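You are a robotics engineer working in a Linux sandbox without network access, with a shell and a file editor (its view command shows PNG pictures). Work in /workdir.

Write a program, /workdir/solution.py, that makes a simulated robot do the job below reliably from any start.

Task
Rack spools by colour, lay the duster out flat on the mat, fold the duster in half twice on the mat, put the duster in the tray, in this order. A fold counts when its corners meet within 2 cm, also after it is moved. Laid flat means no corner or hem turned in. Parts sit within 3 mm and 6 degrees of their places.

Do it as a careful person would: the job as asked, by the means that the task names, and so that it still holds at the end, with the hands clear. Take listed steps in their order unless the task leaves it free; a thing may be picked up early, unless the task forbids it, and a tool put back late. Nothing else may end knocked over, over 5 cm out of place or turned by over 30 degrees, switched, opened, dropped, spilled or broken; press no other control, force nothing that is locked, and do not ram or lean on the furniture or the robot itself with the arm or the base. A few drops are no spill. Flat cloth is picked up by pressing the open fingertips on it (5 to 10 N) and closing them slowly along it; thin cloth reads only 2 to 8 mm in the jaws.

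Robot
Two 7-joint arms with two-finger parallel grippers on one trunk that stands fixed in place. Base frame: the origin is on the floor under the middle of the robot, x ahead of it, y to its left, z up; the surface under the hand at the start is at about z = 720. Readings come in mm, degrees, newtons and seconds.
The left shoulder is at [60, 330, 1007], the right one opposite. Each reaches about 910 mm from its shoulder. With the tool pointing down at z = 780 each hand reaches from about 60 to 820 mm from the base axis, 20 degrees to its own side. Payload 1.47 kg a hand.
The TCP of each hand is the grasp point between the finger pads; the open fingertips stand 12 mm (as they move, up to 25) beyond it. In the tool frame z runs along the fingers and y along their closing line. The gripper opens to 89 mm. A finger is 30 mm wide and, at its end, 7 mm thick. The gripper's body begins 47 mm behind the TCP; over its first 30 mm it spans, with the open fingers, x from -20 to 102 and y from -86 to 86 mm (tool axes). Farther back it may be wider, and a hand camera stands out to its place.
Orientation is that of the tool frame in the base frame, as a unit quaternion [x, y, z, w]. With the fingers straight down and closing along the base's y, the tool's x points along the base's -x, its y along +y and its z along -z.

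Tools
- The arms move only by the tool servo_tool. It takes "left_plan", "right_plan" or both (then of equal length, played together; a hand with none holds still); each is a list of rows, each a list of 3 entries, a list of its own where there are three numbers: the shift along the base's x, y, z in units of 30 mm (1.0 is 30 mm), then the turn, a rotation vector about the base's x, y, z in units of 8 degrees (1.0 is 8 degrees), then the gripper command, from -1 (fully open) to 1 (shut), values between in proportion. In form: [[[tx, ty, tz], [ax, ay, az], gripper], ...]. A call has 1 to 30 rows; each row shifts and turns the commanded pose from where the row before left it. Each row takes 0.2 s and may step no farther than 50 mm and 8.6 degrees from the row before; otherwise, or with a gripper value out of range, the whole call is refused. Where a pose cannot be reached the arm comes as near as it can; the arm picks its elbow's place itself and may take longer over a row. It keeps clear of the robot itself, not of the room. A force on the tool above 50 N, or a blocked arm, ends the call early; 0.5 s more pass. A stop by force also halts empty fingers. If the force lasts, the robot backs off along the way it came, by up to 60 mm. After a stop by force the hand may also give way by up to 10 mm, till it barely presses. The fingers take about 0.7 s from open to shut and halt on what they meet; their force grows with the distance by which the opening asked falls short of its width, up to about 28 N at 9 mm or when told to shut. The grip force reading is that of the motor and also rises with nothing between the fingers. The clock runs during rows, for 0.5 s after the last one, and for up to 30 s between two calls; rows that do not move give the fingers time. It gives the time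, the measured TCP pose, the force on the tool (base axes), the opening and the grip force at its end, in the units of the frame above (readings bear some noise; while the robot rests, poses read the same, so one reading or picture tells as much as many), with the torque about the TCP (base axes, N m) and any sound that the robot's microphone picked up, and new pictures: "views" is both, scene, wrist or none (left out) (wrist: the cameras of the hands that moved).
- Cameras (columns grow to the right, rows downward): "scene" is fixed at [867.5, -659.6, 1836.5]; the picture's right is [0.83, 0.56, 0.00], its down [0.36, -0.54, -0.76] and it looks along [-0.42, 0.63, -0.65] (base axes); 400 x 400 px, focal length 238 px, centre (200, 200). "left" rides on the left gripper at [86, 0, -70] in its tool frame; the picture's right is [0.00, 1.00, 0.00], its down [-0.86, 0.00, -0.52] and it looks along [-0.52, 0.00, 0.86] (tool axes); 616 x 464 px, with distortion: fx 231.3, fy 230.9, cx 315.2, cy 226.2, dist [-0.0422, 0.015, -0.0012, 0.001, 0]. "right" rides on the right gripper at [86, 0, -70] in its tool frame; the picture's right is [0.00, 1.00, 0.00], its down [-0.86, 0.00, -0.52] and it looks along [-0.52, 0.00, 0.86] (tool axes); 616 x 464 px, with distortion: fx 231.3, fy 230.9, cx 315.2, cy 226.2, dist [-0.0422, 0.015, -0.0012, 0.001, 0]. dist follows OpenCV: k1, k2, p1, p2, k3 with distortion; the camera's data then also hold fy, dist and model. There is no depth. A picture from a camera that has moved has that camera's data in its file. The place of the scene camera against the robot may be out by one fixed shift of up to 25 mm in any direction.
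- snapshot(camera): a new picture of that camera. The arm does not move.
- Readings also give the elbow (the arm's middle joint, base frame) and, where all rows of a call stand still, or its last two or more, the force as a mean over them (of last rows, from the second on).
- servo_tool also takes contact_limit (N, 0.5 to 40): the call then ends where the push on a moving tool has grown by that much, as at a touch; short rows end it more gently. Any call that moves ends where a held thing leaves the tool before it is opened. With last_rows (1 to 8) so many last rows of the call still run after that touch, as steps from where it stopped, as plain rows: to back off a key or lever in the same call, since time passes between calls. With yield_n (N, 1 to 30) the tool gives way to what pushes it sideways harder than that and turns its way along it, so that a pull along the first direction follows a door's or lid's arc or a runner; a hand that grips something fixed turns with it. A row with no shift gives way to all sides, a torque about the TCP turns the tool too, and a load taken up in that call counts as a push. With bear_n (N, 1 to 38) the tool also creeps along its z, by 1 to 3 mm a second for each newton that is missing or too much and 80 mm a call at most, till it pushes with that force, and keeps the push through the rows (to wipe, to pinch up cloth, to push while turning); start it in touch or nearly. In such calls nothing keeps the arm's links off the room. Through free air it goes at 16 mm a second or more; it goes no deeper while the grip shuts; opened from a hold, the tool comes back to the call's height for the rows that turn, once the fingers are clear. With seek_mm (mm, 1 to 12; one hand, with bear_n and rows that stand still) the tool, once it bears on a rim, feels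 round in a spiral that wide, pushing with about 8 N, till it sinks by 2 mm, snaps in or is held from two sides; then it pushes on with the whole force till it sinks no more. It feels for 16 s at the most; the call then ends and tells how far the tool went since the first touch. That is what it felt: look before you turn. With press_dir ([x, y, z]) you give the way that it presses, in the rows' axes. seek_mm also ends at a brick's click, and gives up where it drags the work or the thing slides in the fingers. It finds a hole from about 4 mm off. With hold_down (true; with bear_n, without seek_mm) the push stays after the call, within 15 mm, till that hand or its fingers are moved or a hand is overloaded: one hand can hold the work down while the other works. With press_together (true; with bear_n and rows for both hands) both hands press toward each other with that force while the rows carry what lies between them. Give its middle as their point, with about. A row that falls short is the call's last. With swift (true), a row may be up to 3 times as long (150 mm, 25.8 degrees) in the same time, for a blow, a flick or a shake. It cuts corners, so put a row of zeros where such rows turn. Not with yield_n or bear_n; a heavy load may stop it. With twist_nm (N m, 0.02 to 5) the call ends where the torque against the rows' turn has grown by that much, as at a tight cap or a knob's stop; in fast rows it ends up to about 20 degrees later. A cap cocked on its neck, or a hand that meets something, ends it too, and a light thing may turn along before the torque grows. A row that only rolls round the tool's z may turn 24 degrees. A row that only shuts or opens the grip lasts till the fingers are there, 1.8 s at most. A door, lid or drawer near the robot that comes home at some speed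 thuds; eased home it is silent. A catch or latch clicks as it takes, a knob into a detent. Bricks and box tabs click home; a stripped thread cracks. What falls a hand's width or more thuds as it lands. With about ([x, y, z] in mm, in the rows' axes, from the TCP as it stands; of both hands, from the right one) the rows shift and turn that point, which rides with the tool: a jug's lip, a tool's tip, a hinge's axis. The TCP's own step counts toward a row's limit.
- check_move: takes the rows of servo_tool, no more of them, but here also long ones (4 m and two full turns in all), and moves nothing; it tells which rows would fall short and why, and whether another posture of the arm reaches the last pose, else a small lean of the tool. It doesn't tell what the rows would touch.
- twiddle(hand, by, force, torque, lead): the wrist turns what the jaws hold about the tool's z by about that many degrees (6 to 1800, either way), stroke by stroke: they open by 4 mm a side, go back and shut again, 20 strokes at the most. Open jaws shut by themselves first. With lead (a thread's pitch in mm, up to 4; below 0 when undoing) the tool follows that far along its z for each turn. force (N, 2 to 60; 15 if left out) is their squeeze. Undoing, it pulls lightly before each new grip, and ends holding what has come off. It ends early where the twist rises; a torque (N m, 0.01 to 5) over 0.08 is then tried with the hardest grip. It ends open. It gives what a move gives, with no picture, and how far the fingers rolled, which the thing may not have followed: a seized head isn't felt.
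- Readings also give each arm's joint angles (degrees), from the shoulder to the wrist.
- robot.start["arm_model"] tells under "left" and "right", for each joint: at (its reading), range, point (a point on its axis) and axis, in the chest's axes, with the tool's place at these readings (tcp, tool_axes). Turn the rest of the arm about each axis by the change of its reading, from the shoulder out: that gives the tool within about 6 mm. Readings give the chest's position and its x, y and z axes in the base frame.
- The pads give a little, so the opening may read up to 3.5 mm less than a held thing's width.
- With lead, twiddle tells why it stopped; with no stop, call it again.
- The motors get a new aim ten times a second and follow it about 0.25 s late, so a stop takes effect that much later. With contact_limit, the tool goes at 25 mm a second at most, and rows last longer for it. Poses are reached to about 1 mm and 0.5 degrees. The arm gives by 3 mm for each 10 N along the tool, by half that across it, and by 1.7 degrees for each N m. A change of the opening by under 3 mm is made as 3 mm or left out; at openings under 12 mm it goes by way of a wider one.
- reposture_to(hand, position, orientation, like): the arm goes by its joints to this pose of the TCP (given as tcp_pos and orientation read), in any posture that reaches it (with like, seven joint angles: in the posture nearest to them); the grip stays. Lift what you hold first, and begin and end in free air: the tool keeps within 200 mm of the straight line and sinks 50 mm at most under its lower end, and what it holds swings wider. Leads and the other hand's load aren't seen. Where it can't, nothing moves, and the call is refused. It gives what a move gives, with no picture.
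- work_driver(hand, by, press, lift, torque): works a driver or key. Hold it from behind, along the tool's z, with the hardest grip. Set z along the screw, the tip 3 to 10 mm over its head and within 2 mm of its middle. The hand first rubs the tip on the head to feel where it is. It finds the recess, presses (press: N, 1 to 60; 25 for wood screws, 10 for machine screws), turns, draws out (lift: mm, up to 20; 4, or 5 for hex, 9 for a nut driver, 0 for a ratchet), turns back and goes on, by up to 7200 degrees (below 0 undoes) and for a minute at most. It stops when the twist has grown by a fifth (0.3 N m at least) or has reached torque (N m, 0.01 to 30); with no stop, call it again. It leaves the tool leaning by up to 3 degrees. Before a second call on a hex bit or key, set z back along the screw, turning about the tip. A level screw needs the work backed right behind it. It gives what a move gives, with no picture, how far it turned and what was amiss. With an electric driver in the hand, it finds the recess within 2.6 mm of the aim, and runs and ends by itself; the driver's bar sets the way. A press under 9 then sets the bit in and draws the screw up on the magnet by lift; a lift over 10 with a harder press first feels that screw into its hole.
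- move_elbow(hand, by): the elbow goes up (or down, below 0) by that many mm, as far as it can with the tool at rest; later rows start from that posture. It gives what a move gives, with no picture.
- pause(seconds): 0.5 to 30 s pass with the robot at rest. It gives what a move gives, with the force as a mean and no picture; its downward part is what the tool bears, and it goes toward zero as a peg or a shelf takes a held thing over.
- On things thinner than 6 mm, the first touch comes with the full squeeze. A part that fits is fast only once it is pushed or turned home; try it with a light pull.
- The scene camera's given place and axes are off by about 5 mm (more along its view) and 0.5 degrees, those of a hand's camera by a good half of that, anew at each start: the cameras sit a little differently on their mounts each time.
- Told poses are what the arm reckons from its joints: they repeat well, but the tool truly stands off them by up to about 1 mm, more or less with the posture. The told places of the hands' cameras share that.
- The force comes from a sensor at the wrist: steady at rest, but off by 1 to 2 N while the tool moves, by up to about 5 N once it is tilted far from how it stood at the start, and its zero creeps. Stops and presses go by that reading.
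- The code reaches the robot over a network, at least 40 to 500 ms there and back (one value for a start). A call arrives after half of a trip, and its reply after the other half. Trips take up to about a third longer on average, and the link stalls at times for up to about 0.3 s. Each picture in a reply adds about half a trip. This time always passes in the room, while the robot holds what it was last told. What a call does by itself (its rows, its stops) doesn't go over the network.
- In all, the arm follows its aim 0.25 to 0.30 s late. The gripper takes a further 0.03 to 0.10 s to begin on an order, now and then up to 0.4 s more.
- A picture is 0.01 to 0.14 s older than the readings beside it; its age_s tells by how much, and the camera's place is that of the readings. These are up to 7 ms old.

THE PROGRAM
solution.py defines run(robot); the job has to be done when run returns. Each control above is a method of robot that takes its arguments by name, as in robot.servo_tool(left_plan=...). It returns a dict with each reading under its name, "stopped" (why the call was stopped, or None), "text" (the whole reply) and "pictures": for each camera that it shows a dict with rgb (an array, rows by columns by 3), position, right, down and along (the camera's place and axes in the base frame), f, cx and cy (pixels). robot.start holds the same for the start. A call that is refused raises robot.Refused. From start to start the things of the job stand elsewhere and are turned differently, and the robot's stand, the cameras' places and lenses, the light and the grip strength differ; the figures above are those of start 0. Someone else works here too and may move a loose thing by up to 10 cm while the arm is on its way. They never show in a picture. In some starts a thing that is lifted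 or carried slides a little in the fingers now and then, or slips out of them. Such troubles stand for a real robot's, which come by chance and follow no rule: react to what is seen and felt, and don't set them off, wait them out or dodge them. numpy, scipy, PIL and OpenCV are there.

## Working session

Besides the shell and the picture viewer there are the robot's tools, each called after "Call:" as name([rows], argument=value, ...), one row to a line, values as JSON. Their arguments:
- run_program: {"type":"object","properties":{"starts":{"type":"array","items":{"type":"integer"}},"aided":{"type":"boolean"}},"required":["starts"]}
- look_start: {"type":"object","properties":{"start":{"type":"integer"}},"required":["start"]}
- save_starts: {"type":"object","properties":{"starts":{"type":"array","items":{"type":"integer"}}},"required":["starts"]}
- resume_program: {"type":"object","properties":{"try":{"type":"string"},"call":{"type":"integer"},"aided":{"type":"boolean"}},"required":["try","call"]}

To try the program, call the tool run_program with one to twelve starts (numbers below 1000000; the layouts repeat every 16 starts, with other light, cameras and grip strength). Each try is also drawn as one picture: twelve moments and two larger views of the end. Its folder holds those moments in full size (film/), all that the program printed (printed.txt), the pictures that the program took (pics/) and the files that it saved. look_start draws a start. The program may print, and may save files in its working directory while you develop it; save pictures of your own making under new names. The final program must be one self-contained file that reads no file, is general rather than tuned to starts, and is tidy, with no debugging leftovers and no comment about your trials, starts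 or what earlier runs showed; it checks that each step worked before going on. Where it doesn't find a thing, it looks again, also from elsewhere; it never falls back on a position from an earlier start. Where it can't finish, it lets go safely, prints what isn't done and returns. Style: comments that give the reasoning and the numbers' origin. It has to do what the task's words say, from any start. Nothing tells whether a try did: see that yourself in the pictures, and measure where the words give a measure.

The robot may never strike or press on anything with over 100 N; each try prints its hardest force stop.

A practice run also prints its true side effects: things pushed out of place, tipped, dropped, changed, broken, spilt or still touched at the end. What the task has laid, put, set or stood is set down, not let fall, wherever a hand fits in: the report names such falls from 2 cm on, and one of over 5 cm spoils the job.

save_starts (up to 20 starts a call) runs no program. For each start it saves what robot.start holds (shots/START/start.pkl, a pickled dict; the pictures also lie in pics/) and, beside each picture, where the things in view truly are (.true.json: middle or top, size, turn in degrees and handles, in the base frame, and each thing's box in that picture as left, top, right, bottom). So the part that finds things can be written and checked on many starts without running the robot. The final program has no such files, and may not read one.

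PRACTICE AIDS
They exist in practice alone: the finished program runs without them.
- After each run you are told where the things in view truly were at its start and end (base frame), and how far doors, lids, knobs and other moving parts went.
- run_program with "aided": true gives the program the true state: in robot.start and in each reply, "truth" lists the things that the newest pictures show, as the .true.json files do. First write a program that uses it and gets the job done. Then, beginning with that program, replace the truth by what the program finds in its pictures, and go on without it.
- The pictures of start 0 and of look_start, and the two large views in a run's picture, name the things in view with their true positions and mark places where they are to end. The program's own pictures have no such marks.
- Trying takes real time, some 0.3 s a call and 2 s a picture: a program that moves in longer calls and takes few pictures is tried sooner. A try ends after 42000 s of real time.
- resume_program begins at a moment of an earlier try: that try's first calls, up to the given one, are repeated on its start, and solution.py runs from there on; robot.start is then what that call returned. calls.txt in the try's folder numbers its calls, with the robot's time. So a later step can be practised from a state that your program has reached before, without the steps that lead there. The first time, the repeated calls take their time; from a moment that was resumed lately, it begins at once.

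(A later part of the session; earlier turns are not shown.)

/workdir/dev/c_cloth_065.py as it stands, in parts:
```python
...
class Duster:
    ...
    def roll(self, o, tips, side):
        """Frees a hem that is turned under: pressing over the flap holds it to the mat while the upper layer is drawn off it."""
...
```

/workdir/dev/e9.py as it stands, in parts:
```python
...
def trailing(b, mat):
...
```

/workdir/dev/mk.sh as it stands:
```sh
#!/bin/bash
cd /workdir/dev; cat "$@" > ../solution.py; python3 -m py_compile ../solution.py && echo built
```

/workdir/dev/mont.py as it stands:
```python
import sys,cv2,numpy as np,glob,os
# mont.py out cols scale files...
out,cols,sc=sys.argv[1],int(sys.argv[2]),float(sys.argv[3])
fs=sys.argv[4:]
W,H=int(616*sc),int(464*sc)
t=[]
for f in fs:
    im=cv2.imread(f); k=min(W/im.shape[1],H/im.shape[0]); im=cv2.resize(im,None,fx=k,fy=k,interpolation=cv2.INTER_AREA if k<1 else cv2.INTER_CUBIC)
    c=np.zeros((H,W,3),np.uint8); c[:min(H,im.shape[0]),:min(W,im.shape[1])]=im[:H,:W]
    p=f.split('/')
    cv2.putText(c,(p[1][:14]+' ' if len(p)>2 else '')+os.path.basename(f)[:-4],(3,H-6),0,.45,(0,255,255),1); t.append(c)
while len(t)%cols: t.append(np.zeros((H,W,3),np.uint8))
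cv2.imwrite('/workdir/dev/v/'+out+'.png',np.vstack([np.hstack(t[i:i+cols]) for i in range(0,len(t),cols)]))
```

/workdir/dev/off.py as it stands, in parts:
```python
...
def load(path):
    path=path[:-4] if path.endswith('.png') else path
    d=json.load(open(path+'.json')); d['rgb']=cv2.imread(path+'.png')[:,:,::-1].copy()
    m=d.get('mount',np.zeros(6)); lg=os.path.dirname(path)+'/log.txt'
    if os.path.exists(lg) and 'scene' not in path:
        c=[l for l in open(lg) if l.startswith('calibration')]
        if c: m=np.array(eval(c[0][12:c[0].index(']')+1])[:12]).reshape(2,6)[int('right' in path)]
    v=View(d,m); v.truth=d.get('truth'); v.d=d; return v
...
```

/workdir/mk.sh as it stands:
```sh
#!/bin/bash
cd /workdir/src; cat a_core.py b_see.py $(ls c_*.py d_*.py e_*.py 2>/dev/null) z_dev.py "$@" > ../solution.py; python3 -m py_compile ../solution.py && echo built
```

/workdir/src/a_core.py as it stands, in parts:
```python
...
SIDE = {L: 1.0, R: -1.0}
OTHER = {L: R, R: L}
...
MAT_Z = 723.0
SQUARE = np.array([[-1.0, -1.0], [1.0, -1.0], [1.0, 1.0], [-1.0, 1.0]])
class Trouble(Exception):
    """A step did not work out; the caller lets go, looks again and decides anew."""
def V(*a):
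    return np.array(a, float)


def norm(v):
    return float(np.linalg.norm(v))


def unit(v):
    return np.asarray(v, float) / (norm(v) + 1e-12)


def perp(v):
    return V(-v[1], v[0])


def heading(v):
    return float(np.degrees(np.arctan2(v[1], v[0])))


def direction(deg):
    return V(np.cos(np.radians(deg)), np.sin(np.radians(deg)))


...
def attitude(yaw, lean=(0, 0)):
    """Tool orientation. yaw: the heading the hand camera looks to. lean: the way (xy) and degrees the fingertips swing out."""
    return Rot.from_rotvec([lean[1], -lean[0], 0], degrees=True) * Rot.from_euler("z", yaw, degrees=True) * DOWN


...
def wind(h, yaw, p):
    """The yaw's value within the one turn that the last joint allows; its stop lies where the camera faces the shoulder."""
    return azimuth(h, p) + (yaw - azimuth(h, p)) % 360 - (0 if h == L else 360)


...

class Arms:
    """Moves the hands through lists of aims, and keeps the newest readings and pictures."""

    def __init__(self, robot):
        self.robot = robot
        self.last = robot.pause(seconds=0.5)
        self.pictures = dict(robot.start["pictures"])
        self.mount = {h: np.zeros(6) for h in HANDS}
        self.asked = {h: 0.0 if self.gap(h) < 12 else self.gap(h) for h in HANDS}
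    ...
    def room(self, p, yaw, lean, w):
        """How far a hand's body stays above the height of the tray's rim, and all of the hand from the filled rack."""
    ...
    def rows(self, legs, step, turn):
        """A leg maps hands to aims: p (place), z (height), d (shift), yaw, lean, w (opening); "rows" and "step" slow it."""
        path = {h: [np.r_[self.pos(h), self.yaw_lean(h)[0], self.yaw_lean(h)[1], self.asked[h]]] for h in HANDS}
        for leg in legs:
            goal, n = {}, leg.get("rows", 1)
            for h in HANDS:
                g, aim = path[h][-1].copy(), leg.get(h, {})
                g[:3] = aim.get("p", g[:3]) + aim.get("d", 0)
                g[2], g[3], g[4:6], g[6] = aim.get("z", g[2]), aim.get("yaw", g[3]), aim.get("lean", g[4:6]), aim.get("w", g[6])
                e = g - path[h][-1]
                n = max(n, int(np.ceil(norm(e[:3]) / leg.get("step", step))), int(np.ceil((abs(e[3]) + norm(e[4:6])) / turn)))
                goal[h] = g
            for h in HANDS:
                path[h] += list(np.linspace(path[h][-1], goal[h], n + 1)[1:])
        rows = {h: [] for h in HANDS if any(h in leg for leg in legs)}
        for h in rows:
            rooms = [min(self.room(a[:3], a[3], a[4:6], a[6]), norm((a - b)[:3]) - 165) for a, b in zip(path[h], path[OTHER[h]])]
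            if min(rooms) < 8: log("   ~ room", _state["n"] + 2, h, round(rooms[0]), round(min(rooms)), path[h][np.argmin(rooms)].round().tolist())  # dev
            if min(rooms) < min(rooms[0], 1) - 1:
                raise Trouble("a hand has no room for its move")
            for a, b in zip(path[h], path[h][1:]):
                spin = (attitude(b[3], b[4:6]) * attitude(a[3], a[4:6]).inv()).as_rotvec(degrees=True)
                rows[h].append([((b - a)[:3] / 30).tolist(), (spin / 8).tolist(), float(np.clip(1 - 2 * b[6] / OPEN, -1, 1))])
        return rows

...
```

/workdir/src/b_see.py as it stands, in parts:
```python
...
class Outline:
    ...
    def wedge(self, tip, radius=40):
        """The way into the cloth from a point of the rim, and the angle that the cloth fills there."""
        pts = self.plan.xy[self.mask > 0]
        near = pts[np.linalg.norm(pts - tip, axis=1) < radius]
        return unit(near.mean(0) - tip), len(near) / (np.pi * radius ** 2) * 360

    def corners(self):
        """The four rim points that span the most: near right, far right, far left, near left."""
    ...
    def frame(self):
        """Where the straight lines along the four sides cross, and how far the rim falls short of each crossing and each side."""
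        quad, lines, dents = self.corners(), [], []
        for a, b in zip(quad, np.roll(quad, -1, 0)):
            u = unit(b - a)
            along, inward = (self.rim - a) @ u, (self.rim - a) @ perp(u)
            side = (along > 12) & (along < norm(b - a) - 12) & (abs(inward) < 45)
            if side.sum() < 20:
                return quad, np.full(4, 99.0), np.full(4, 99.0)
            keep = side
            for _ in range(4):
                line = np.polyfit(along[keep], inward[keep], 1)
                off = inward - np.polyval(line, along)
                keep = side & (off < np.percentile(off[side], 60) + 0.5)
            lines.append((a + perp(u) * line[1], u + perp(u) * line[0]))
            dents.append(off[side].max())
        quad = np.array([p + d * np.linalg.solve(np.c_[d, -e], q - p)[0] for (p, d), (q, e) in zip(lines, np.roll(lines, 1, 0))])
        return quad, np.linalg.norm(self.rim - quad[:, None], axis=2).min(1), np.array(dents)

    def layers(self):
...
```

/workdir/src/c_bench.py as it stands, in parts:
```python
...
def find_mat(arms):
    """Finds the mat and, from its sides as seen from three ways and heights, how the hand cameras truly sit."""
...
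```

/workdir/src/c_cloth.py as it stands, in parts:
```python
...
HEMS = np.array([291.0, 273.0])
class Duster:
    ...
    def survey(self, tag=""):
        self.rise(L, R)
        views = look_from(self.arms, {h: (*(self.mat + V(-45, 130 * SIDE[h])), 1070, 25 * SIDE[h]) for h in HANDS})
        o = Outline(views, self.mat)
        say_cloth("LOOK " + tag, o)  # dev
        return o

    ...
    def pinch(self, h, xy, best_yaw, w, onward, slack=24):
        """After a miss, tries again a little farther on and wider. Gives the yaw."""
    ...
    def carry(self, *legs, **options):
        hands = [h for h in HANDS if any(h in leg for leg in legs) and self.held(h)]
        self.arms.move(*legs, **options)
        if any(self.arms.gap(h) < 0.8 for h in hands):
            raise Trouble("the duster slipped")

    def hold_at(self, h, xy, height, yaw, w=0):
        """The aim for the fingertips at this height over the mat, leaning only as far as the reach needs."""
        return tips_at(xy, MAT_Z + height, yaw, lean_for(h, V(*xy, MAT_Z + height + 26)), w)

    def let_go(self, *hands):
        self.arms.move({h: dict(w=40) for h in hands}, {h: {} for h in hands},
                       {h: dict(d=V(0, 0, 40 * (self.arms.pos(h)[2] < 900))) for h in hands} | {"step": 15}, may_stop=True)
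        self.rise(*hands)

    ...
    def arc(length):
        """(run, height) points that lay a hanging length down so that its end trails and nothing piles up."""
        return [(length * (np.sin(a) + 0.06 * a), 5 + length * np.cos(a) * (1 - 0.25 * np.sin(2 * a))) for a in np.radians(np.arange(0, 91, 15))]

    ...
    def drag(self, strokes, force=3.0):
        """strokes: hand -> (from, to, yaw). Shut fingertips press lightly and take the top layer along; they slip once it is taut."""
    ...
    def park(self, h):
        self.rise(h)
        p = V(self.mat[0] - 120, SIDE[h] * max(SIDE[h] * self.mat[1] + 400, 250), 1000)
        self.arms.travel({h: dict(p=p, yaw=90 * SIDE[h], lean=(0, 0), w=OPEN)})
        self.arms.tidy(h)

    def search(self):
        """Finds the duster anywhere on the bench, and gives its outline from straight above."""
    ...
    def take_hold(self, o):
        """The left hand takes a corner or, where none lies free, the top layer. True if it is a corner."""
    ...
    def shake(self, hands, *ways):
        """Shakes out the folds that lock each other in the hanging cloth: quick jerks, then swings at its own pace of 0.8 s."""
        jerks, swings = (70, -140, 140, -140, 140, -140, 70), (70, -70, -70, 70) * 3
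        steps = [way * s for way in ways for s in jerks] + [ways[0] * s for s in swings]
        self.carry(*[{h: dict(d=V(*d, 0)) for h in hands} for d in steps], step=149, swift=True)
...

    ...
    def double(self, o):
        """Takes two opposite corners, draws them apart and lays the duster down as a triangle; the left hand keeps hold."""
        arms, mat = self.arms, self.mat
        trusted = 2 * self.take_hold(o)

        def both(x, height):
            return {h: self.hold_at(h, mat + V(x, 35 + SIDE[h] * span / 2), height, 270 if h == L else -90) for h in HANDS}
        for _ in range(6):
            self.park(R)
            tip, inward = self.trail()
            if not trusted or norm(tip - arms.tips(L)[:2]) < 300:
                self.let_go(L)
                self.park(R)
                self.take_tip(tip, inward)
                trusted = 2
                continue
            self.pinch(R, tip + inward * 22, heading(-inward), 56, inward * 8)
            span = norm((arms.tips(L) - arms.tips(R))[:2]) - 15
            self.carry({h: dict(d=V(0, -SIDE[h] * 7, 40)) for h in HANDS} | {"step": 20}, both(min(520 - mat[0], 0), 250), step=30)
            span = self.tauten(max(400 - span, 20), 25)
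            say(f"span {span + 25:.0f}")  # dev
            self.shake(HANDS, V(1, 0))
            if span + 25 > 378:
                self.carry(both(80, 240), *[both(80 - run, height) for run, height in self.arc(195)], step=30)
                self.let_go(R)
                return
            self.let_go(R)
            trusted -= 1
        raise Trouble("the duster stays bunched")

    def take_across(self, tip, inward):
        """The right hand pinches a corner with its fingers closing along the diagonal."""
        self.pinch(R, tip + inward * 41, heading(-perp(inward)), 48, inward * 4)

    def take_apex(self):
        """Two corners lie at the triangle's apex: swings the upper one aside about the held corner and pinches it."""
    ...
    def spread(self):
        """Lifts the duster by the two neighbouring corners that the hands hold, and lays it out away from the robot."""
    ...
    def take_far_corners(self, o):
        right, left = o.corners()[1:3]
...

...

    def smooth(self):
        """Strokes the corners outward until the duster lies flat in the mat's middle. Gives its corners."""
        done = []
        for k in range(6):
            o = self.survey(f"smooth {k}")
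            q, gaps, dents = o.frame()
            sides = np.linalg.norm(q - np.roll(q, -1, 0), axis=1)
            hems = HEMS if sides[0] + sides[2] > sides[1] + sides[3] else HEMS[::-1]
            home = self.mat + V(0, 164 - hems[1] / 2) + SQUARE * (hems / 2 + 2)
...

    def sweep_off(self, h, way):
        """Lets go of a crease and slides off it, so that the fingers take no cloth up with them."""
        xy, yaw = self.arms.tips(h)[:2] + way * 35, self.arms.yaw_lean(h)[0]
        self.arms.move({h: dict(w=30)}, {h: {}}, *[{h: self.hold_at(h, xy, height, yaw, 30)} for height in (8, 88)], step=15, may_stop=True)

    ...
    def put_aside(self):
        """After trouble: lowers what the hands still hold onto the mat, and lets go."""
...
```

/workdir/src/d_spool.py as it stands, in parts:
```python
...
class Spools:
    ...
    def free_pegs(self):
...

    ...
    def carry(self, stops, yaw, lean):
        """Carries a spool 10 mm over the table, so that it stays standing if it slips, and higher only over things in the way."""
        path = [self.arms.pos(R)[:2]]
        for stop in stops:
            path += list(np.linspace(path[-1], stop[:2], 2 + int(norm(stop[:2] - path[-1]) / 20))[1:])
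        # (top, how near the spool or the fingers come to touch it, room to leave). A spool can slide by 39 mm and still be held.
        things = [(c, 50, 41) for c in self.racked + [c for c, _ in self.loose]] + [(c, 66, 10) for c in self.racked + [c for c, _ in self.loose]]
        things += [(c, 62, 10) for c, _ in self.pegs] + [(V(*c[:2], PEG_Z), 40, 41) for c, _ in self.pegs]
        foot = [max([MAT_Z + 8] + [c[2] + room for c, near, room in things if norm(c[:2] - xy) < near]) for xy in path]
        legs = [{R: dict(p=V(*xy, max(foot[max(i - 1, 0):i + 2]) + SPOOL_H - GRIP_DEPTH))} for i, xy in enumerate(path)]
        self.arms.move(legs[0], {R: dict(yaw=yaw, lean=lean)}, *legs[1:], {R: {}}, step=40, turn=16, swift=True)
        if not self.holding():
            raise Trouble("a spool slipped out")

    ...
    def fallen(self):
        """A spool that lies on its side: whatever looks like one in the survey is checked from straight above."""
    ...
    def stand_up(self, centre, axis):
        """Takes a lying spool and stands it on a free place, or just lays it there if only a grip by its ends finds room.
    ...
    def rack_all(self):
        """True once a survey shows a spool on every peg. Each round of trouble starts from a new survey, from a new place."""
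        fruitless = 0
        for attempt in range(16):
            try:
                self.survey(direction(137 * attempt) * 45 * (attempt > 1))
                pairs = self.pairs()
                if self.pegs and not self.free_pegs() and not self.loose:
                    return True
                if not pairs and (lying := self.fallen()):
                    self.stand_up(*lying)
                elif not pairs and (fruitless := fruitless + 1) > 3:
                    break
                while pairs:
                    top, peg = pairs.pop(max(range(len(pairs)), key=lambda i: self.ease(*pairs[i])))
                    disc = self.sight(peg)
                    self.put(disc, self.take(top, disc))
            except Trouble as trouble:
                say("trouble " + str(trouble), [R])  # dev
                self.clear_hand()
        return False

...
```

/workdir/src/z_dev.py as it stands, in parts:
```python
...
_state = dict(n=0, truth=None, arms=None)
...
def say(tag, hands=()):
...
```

View /workdir/dev/v/a.png

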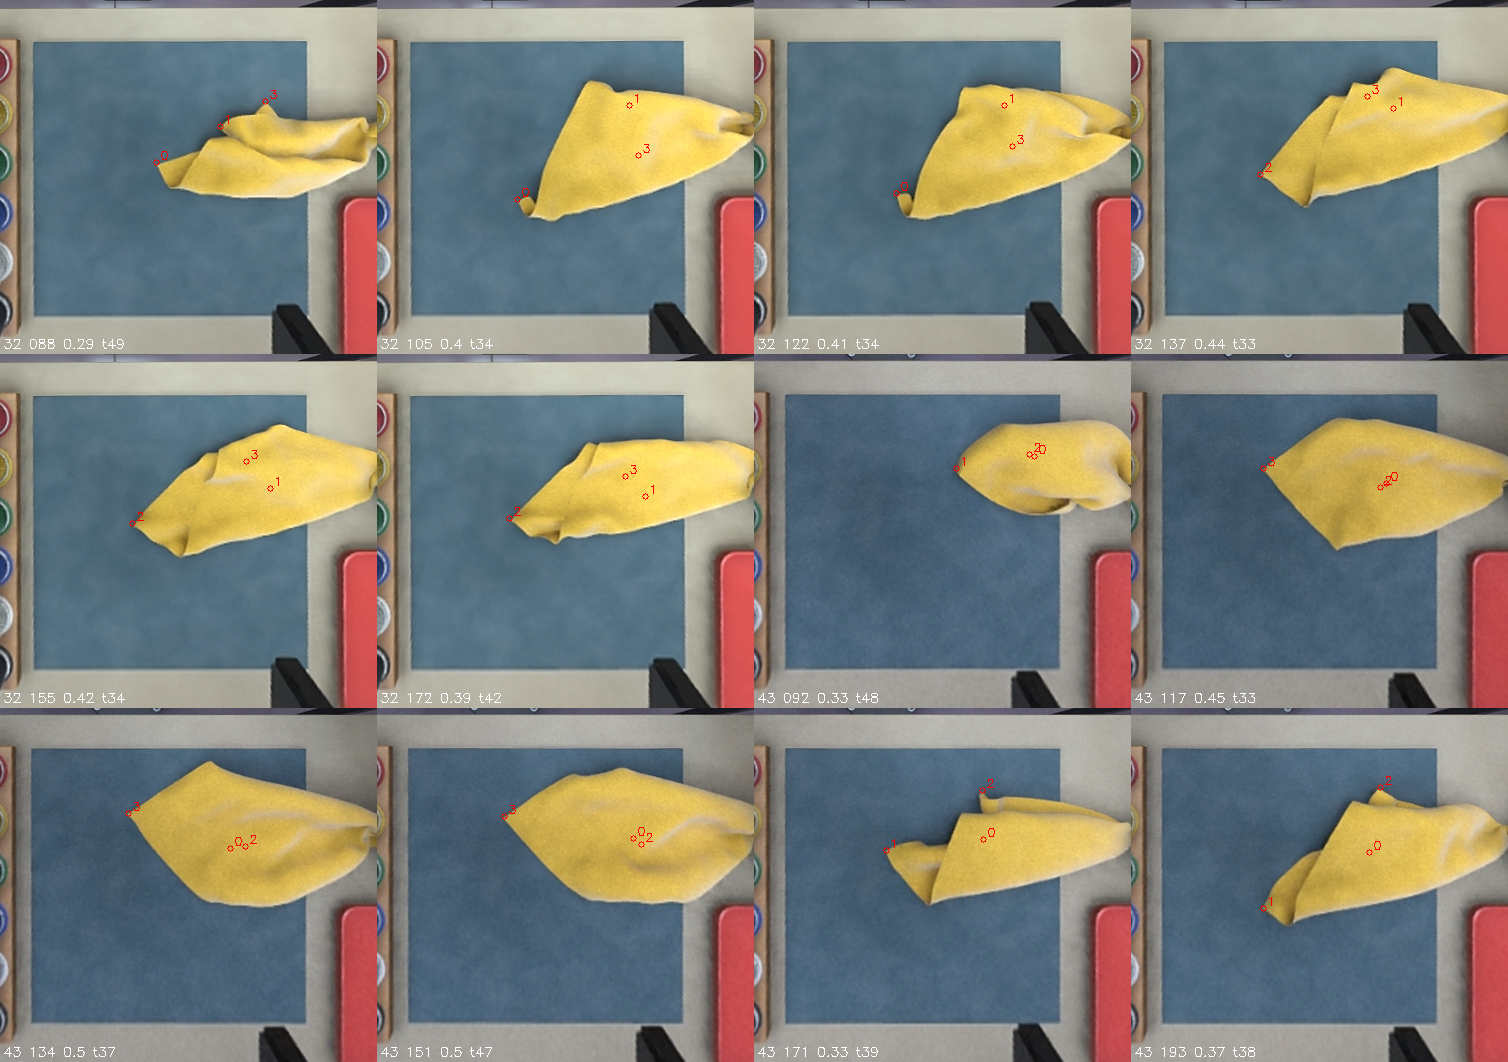

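```bash
cd /workdir && sed -n 1,48p runs/085_start35/log.txt | cut -c1-230; ls runs/085_start35/p0[2-7]*.png | tr '\n' ' '; python3 - <<'P'
import json,glob
for f in sorted(glob.glob('/workdir/runs/085_start35/p0[2-7]*right.json')):
    d=json.load(open(f)); print(f[-15:],[( [round(v) for v in t['centre']],t.get('tilt')) for t in d['truth'] if t['name']=='spool' and 'centre' in t and (t['centre'][0]<420)])
P
```

```text
calibration [1.33, -1.94, -3.71, 0.04, 0.11, 0.03, -2.01, 0.84, -1.46, 0.1, -0.04, 0.17, 499.85, -24.0, -0.04, 179.97] [132, 132, 94, 94, 82, 77] [0.2  0.49]
[7 t=19] survey loose 6 racked 0 pegs 6 row 6
[8 t=23] disc [-1.   0.6  0. ] share 1.00
[9 t=25] take room 15 moved 1.2 [ 664.  -337.2  772. ] | r [664, -338, 836] y-225 l0,0 F[-0.1, 0.0, 0.1] g62.3
   ! 14 stopped in row 18 (right hand): the force on the tool changed by as much as was asked; the commanded pose now lies on the row's line, as far along as the tool got
[14 t=38] down [-0.4 -0.6 -1.2]
[17 t=42] disc [-0.9  0.5  0. ] share 1.00
[18 t=44] take room 15 moved 0.9 [ 470.4 -346.   772. ] | r [471, -346, 836] y-180 l-0,0 F[-0.3, 0.0, 0.1] g62.1
   ! 23 stopped in row 18 (right hand): the force on the tool changed by as much as was asked; the commanded pose now lies on the row's line, as far along as the tool got
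[23 t=57] down [ 0.5 -0.4 -0.3]
[26 t=61] disc [-1.3  0.7  0. ] share 1.00
[27 t=64] take room 15 moved 1.3 [ 746.3 -321.2  772. ] | r [746, -322, 836] y-225 l-0,-0 F[-0.2, 0.0, 0.0] g62.3
   ! 31 stopped in row 21 (right hand): the held thing left the tool; the commanded pose is now the measured one
[31 t=74] trouble stopped in row 21 (right hand): the held thing left the tool; the commanded pose is now the measured one | r [472, -298, 856] y-180 l-0,-0 F[-0.7, -0.2, -0.1] g0.0
[35 t=83] survey loose 4 racked 2 pegs 6 row 6
[36 t=86] disc [-1.5  0.2  0. ] share 1.00
[37 t=89] take room 14 moved 0.8 [ 463.  -308.5  772. ] | r [463, -309, 836] y-270 l-0,-16 F[-0.2, -0.2, -0.1] g61.6
   ! 42 stopped in row 18 (right hand): the force on the tool changed by as much as was asked; the commanded pose now lies on the row's line, as far along as the tool got
[42 t=102] down [ 0.5 -0.3 -1. ]
[45 t=107] disc [-1.7  0.3  0. ] share 1.00
[46 t=108] take room 15 moved 1.2 [ 345.9 -366.9  772. ] | r [347, -366, 836] y-180 l0,0 F[-0.1, 0.0, 0.0] g62.3
   ! 50 stopped in row 11 (right hand): the held thing left the tool; the commanded pose is now the measured one
[50 t=116] trouble stopped in row 11 (right hand): the held thing left the tool; the commanded pose is now the measured one | r [410, -266, 855] y-180 l-0,-0 F[0.0, -0.2, 0.4] g0.0
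[54 t=125] survey loose 2 racked 3 pegs 6 row 6
[55 t=128] disc [-1.9  0.6  0. ] share 1.00
[56 t=131] take room 15 moved 0.9 [ 561.8 -402.1  772. ] | r [562, -403, 836] y-180 l-0,-0 F[-0.2, -0.1, -0.1] g62.1
   ! 60 heard: thud, thud
   ! 61 stopped in row 16 (right hand): the force on the tool changed by as much as was asked; the commanded pose now lies on the row's line, as far along as the tool got
[61 t=145] down [-0.1  0.4 10.5]
[64 t=149] disc [-0.4  1.6  0. ] share 1.00
[65 t=151] take room 15 moved 1.2 [ 418.6 -488.1  772. ] | r [419, -489, 836] y-180 l-0,-0 F[-0.2, 0.0, 0.0] g61.6
   ! 70 stopped in row 18 (right hand): the force on the tool changed by as much as was asked; the commanded pose now lies on the row's line, as far along as the tool got
[70 t=166] down [-0.2 -0.4 -1.3]
[74 t=175] survey loose 0 racked 5 pegs 6 row 6
maybe [(0.1, [575.0, -294.0]), (0.1, [352.0, -180.0]), (0.09, [508.0, -228.0]), (0.08, [508.0, -294.0]), (0.39, [281.0, -248.0]), (0.18, [637.0, -198.0]), (0.16, [568.0, -198.0]), (0.16, [283.0, -197.0]), (0.15, [499.0, -198.0]), 
close [ 281. -248.  742.] []
close [ 637. -198.  742.] [(0.09, [625.9, -228.0, 745.5], 0)]
close [ 568. -198.  742.] []
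close [ 283. -197.  742.] []
close [ 499. -198.  742.] [(0.08, [500.9, -228.0, 745.5], -4)]
[81 t=196] survey loose 0 racked 5 pegs 6 row 6
maybe [(0.11, [583.0, -291.0]), (0.11, [514.0, -291.0]), (0.08, [412.0, -253.0]), (0.08, [344.0, -184.0]), (0.14, [362.0, 69.0]), (0.12, [636.0, 67.0]), (0.12, [508.0, -193.0]), (0.12, [574.0, -193.0]), (0.1, [646.0, -201.0]), (0.
close [362.  69. 742.] []
close [636.  67. 742.] []
close [ 508. -193.  742.] []
close [ 574. -193.  742.] []
close [ 583. -291.  742.] [(0.13, [558.0, -282.7, 742.5], -2)]
   tidy right [42.8, 18.0, -63.6, 91.3, 16.1, 80.8, 67.7] [-2.7, 9.4, -9.0, 91.8, 1.2, 78.8, 78.3]
runs/085_start35/p026_right.png runs/085_start35/p027_right.png runs/085_start35/p034_right.png runs/085_start35/p035_right.png runs/085_start35/p036_right.png runs/085_start35/p037_right.png runs/085_start35/p045_right.png runs/085_start35/p046_right.png runs/085_start35/p053_right.png runs/085_start35/p054_right.png runs/085_start35/p055_right.png runs/085_start35/p056_right.png runs/085_start35/p064_right.png runs/085_start35/p065_right.png runs/085_start35/p073_right.png runs/085_start35/p074_right.png runs/085_start35/p075_right.png runs/085_start35/p076_right.png runs/085_start35/p077_right.png runs/085_start35/p078_right.png runs/085_start35/p079_right.png p026_right.json [([347, -368, 746], 0)]
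p027_right.json [([347, -368, 746], 0)]
p034_right.json [([347, -368, 746], 0)]
p035_right.json [([347, -368, 746], 0)]
p036_right.json [([347, -368, 746], 0)]
p037_right.json [([347, -368, 746], 0)]
p045_right.json [([347, -368, 746], 0)]
p046_right.json [([347, -368, 746], 0)]
p053_right.json []
p054_right.json []
p055_right.json []
p056_right.json []
p064_right.json [([351, -253, 764], 0), ([-37, -495, 23], 90)]
p065_right.json [([351, -253, 764], 0), ([-37, -495, 23], 90)]
p073_right.json [([351, -253, 764], 0), ([-37, -495, 23], 90)]
p074_right.json [([351, -253, 764], 0), ([-37, -495, 23], 90)]
p075_right.json [([351, -253, 764], 0), ([-37, -495, 23], 90)]
p076_right.json [([351, -253, 764], 0), ([-37, -495, 23], 90)]
p077_right.json [([351, -253, 764], 0), ([-37, -495, 23], 90)]
p078_right.json [([351, -253, 764], 0), ([-37, -495, 23], 90)]
p079_right.json [([351, -253, 764], 0), ([-37, -495, 23], 90)]
```

```bash
cd /workdir && python3 - <<'P'
import json,glob
for f in ['046','053','054','055','056']:
    d=json.load(open(f'/workdir/runs/085_start35/p{f}_right.json')); print(f,[([round(v) for v in t['centre']],t.get('tilt')) for t in d['truth'] if t['name']=='spool' and 'centre' in t])
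P
python3 dev/mont.py a 2 1.0 runs/085_start35/p053_right.png runs/085_start35/p054_right.png runs/085_start35/p055_right.png runs/085_start35/p064_right.png; grep -c "held thing left the tool.*" runs/0[4-6]*/log.txt | grep -v ":0" | head -30
```

```text
046 [([563, -403, 746], 0), ([347, -368, 746], 0), ([474, -254, 764], 0), ([536, -255, 764], 0), ([420, -489, 746], 0), ([661, -255, 764], 0)]
053 [([563, -403, 746], 0), ([425, -358, 743], 90), ([474, -254, 764], 0), ([536, -255, 764], 0), ([420, -489, 746], 0), ([661, -255, 764], 0)]
054 [([563, -403, 746], 0), ([425, -358, 743], 90), ([474, -254, 764], 0), ([536, -255, 764], 0), ([420, -489, 746], 0), ([661, -255, 764], 0)]
055 [([563, -403, 746], 0), ([425, -358, 743], 90), ([474, -254, 764], 0), ([536, -255, 764], 0), ([420, -489, 746], 0), ([661, -255, 764], 0)]
056 [([563, -403, 746], 0), ([425, -358, 743], 90), ([474, -254, 764], 0), ([536, -255, 764], 0), ([420, -489, 746], 0), ([661, -255, 764], 0)]
runs/040_start3/log.txt:2
runs/050_start3/log.txt:4
runs/052_start6/log.txt:5
runs/055_start6/log.txt:2
runs/065_start0/log.txt:2
runs/065_start10/log.txt:1
runs/065_start13/log.txt:1
runs/066_start4/log.txt:1
```

View /workdir/dev/v/a.png

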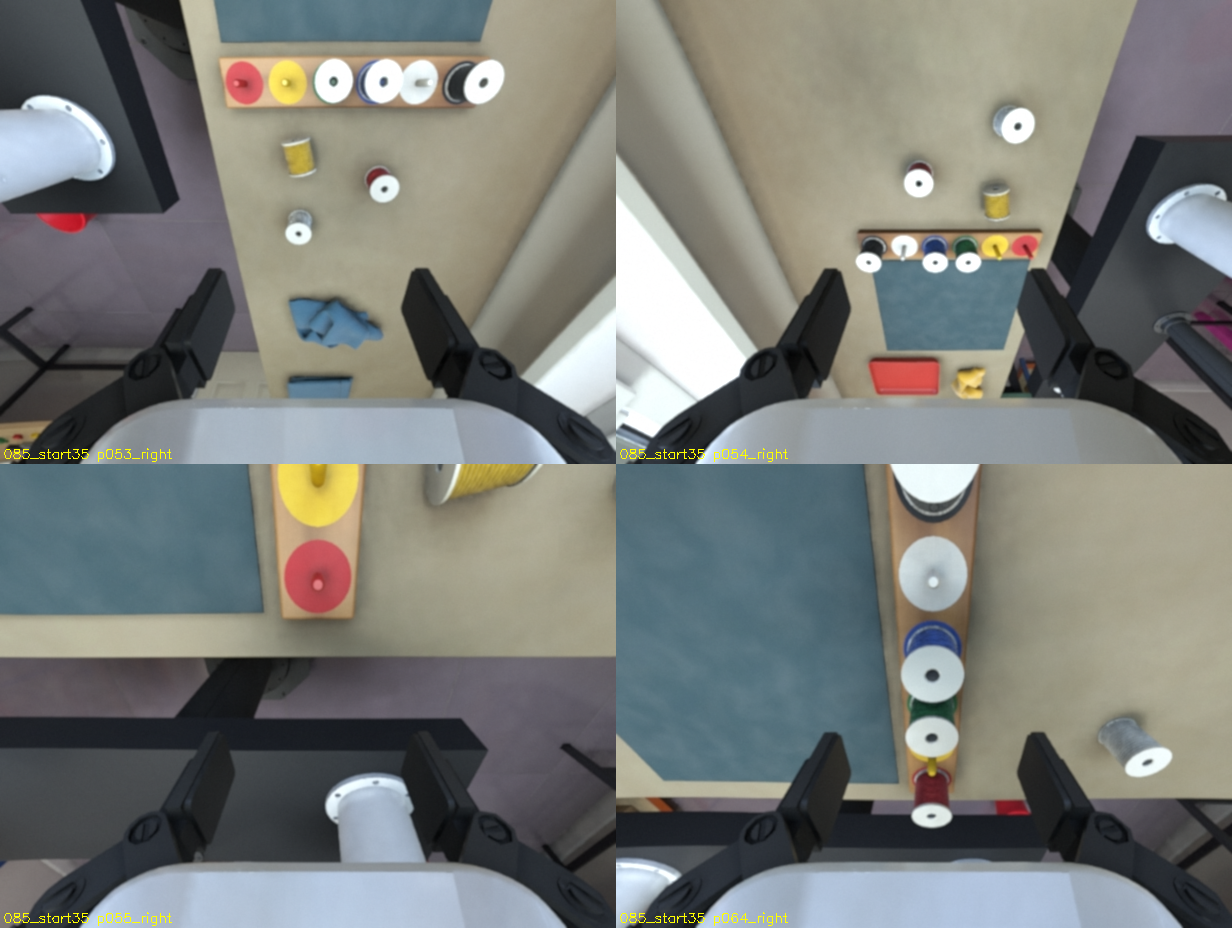

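```bash
cd /workdir && grep -h "trouble.*left the tool" runs/0[45]*/log.txt | sed 's/.*| r//' | cut -c1-40 | tr '\n' ';'; python3 - <<'P'
p='src/a_core.py'; s=open(p).read()
s=s.replace('''            rooms = [min(self.room(a[:3], a[3], a[4:6], a[6]), norm((a - b)[:3]) - 165) for a, b in zip(path[h], path[OTHER[h]])]
''','''            rooms = [min(self.room(a[:3], a[3], a[4:6], a[6]), apart(a, b)) for a, b in zip(path[h], path[OTHER[h]])]
''')
s=s.replace('''class Arms:''','''def apart(a, b):
    """The room between two hands (place, yaw, lean), each taken as two balls: its body and its camera."""
    a, b = (pose[:3] + attitude(pose[3], pose[4:6]).apply([[0, 0, -60], [75, 0, -60]]) for pose in (a, b))
    return (np.linalg.norm(a[:, None] - b, axis=2) - np.add.outer((60, 30), (60, 30))).min()


class Arms:''')
open(p,'w').write(s)

p='src/d_spool.py'; s=open(p).read()
s=s.replace('''                if not pairs and (lying := self.fallen()):
                    self.stand_up(*lying)
                elif not pairs and (fruitless := fruitless + 1) > 3:
                    break
''','''                # A fallen spool goes first, as it could lie in the way of the others.
                if len(self.loose) < len(self.free_pegs()) and (lying := self.fallen()):
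                    self.stand_up(*lying)
                    continue
                if not pairs and (fruitless := fruitless + 1) > 3:
                    break
''')
s=s.replace('''        foot = [max([MAT_Z + 8] + [c[2] + room''','''        # While a spool is not accounted for it may lie anywhere.
        low = MAT_Z + 8 + 50 * (len(self.loose) + 1 < len(self.free_pegs()))
        foot = [max([low] + [c[2] + room''')
open(p,'w').write(s)

p='src/b_see.py'; s=open(p).read()
s=s.replace('''        """Where the straight lines along the four sides cross, and how far the rim falls short of each crossing and each side."""
        quad, lines, dents = self.corners(), [], []''','''        """Where the straight lines along the four sides cross; the most that the rim falls short of a crossing or a side, and where."""
        quad, lines, faults = self.corners(), [], []''')
s=s.replace("return quad, np.full(4, 99.0), np.full(4, 99.0)","return quad, 99.0, a")
s=s.replace("            dents.append(off[side].max())\n","            faults.append((off[side].max(), self.rim[side][off[side].argmax()]))\n")
s=s.replace("        return quad, np.linalg.norm(self.rim - quad[:, None], axis=2).min(1), np.array(dents)\n",
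'''        faults += [(gaps.min() - 2, self.rim[gaps.argmin()]) for gaps in np.linalg.norm(self.rim - quad[:, None], axis=2)]
        return quad, *max(faults, key=lambda fault: fault[0])
''')
open(p,'w').write(s)

p='src/c_cloth.py'; s=open(p).read()
def rep(a,b,new):
    global s
    i=s.index(a); j=s.index(b,i) if b else len(s)
    s=s[:i]+new+s[j:]
s=s.replace("        trusted = 2 * self.take_hold(o)\n","        trusted, least = self.take_hold(o), 378\n")
s=s.replace("                trusted = 2\n","                trusted = True\n")
s=s.replace("            if span + 25 > 378:","            if span + 25 > least:")
s=s.replace("            trusted -= 1\n","            trusted, least = False, least - 20\n")
s=s.replace("heading(-perp(inward)), 48, inward * 4)","heading(perp(inward)), 48, inward * 4)")
rep("    def smooth","    def sweep_off",'''    def free(self, point, inward):
        """Lifts a turned corner or hem by the cloth behind it, so that it falls open, and sets it down again trailing."""
        h = L if inward[1] < 0 else R
        self.park(OTHER[h])
        spot = point + inward * 70
        yaw = self.pinch(h, spot, min(heading(inward) + V(90, -90), key=lambda a: direction(a) @ V(1, 1.5 * -SIDE[h])), 56, inward * 5)
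        hang = spot - inward * 45
        self.carry({h: self.hold_at(h, spot, 40, yaw)}, {h: self.hold_at(h, hang, 135, yaw)}, step=20)
        self.shake([h], inward * 0.4)
        self.carry(*[{h: self.hold_at(h, hang + inward * run, height, yaw)} for run, height in self.arc(100)], step=20)
        self.let_go(h)

    def smooth(self):
        """Strokes the corners outward until the duster lies flat in the mat's middle. Gives its corners."""
        done, before = [], np.inf
        for k in range(14):
            o = self.survey(f"smooth {k}")
            q, dent, where = o.frame()
            sides = np.linalg.norm(q - np.roll(q, -1, 0), axis=1)
            hems = HEMS if sides[0] + sides[2] > sides[1] + sides[3] else HEMS[::-1]
            home = self.mat + V(0, 164 - hems[1] / 2) + SQUARE * (hems / 2 + 2)
            off = home.mean(0) - o.centre
            placed = abs(q - self.mat).max() < 178 and q[:, 1].min() > self.mat[1] - 150
            fault = max(dent, (np.tile(hems, 2) - sides).max() / 2)
            say(f"sides {sides.round()} dent {dent:.0f} at {(where - o.centre).round()} off {off.round()} fault {fault:.1f}")  # dev
            if placed and fault < 5:
                self.hems = hems
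                return q
            if o.area < 0.55 * HEMS.prod() or k == 13:
                break
            tips = o.corners()
            turn = heading(V(np.sum(SQUARE * hems * tips), np.sum((SQUARE * hems)[:, ::-1] * (-1, 1) * tips)))
            axes = np.array([direction(turn), direction(turn + 90)])
            moves = (np.maximum(hems / 2 + 4 - SQUARE * ((tips - tips.mean(0)) @ axes.T), 0) * SQUARE) @ axes
            pair = max(((0, 2), (1, 3)), key=lambda p: sum(norm(moves[i]) for i in p) * (0.5 if [p] == done[-1:] else 1))
            nearest = np.linalg.norm(tips - where, axis=1).argmin()
            if (norm(off) > 45 or (not placed and fault < 5)) and set(done[-2:]) != {(0, 3), (1, 2)}:
                pair, moves = next(p for p in ((0, 3), (1, 2))[::1 if off[0] < 0 else -1] if [p] != done[-1:]), home - tips
            elif dent > max(0.7 * before, 5) and any(nearest in p for p in done[-2:]) and () not in done[-2:]:
                say(f"* free{nearest}")  # dev
                self.free(where, unit(o.centre - where))
                done.append(())
                continue
            say(f"pair {pair}")  # dev
            done.append(pair)
            before, strokes = dent, {}
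            for h, i in zip((R, L), pair):
                inward = o.wedge(tips[i], 26)[0]
                spot = tips[i] + inward * 10
                strokes[h] = spot, self.mat + np.clip(spot + moves[i] - self.mat, (-170, -160), 170), wind(h, heading(inward) + (90 if i % 2 else -90), spot)
            self.drag(strokes)
        raise Trouble("the duster does not come flat")

''')
open(p,'w').write(s)
P
cat > src/r3.py <<'P'


def run(robot):
    arms = Arms(robot)
    _state["arms"] = arms
    mat = find_mat(arms)
    cloth = Duster(arms, mat)
    arms.rack = [V(mat[0] + dx, mat[1] - 230, 790) for dx in (-150, 160)]
    for attempt in range(4):
        try:
            o = cloth.search()
            if o.area > 0.8 * HEMS.prod():
                say("* relay")
                cloth.take_far_corners(o)
            else:
                cloth.double(o)
                cloth.take_apex()
            cloth.spread()
            cloth.smooth()
            say("FLAT")
        except Trouble as trouble:
            say("TROUBLE " + str(trouble), HANDS)
            cloth.put_aside()
        if _state["n"] > 170:
            break
P
./mk.sh r3.py
```

```text
 [346, -368, 855] y-180 l0,0 F[0.0, 0.0,; [388, -295, 855] y-180 l0,-0 F[-0.2, -0; [694, -96, 867] y-40 l26,-5 F[0.0, -0.6; [398, -43, 837] y-180 l0,-0 F[0.3, 0.3,;built
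```

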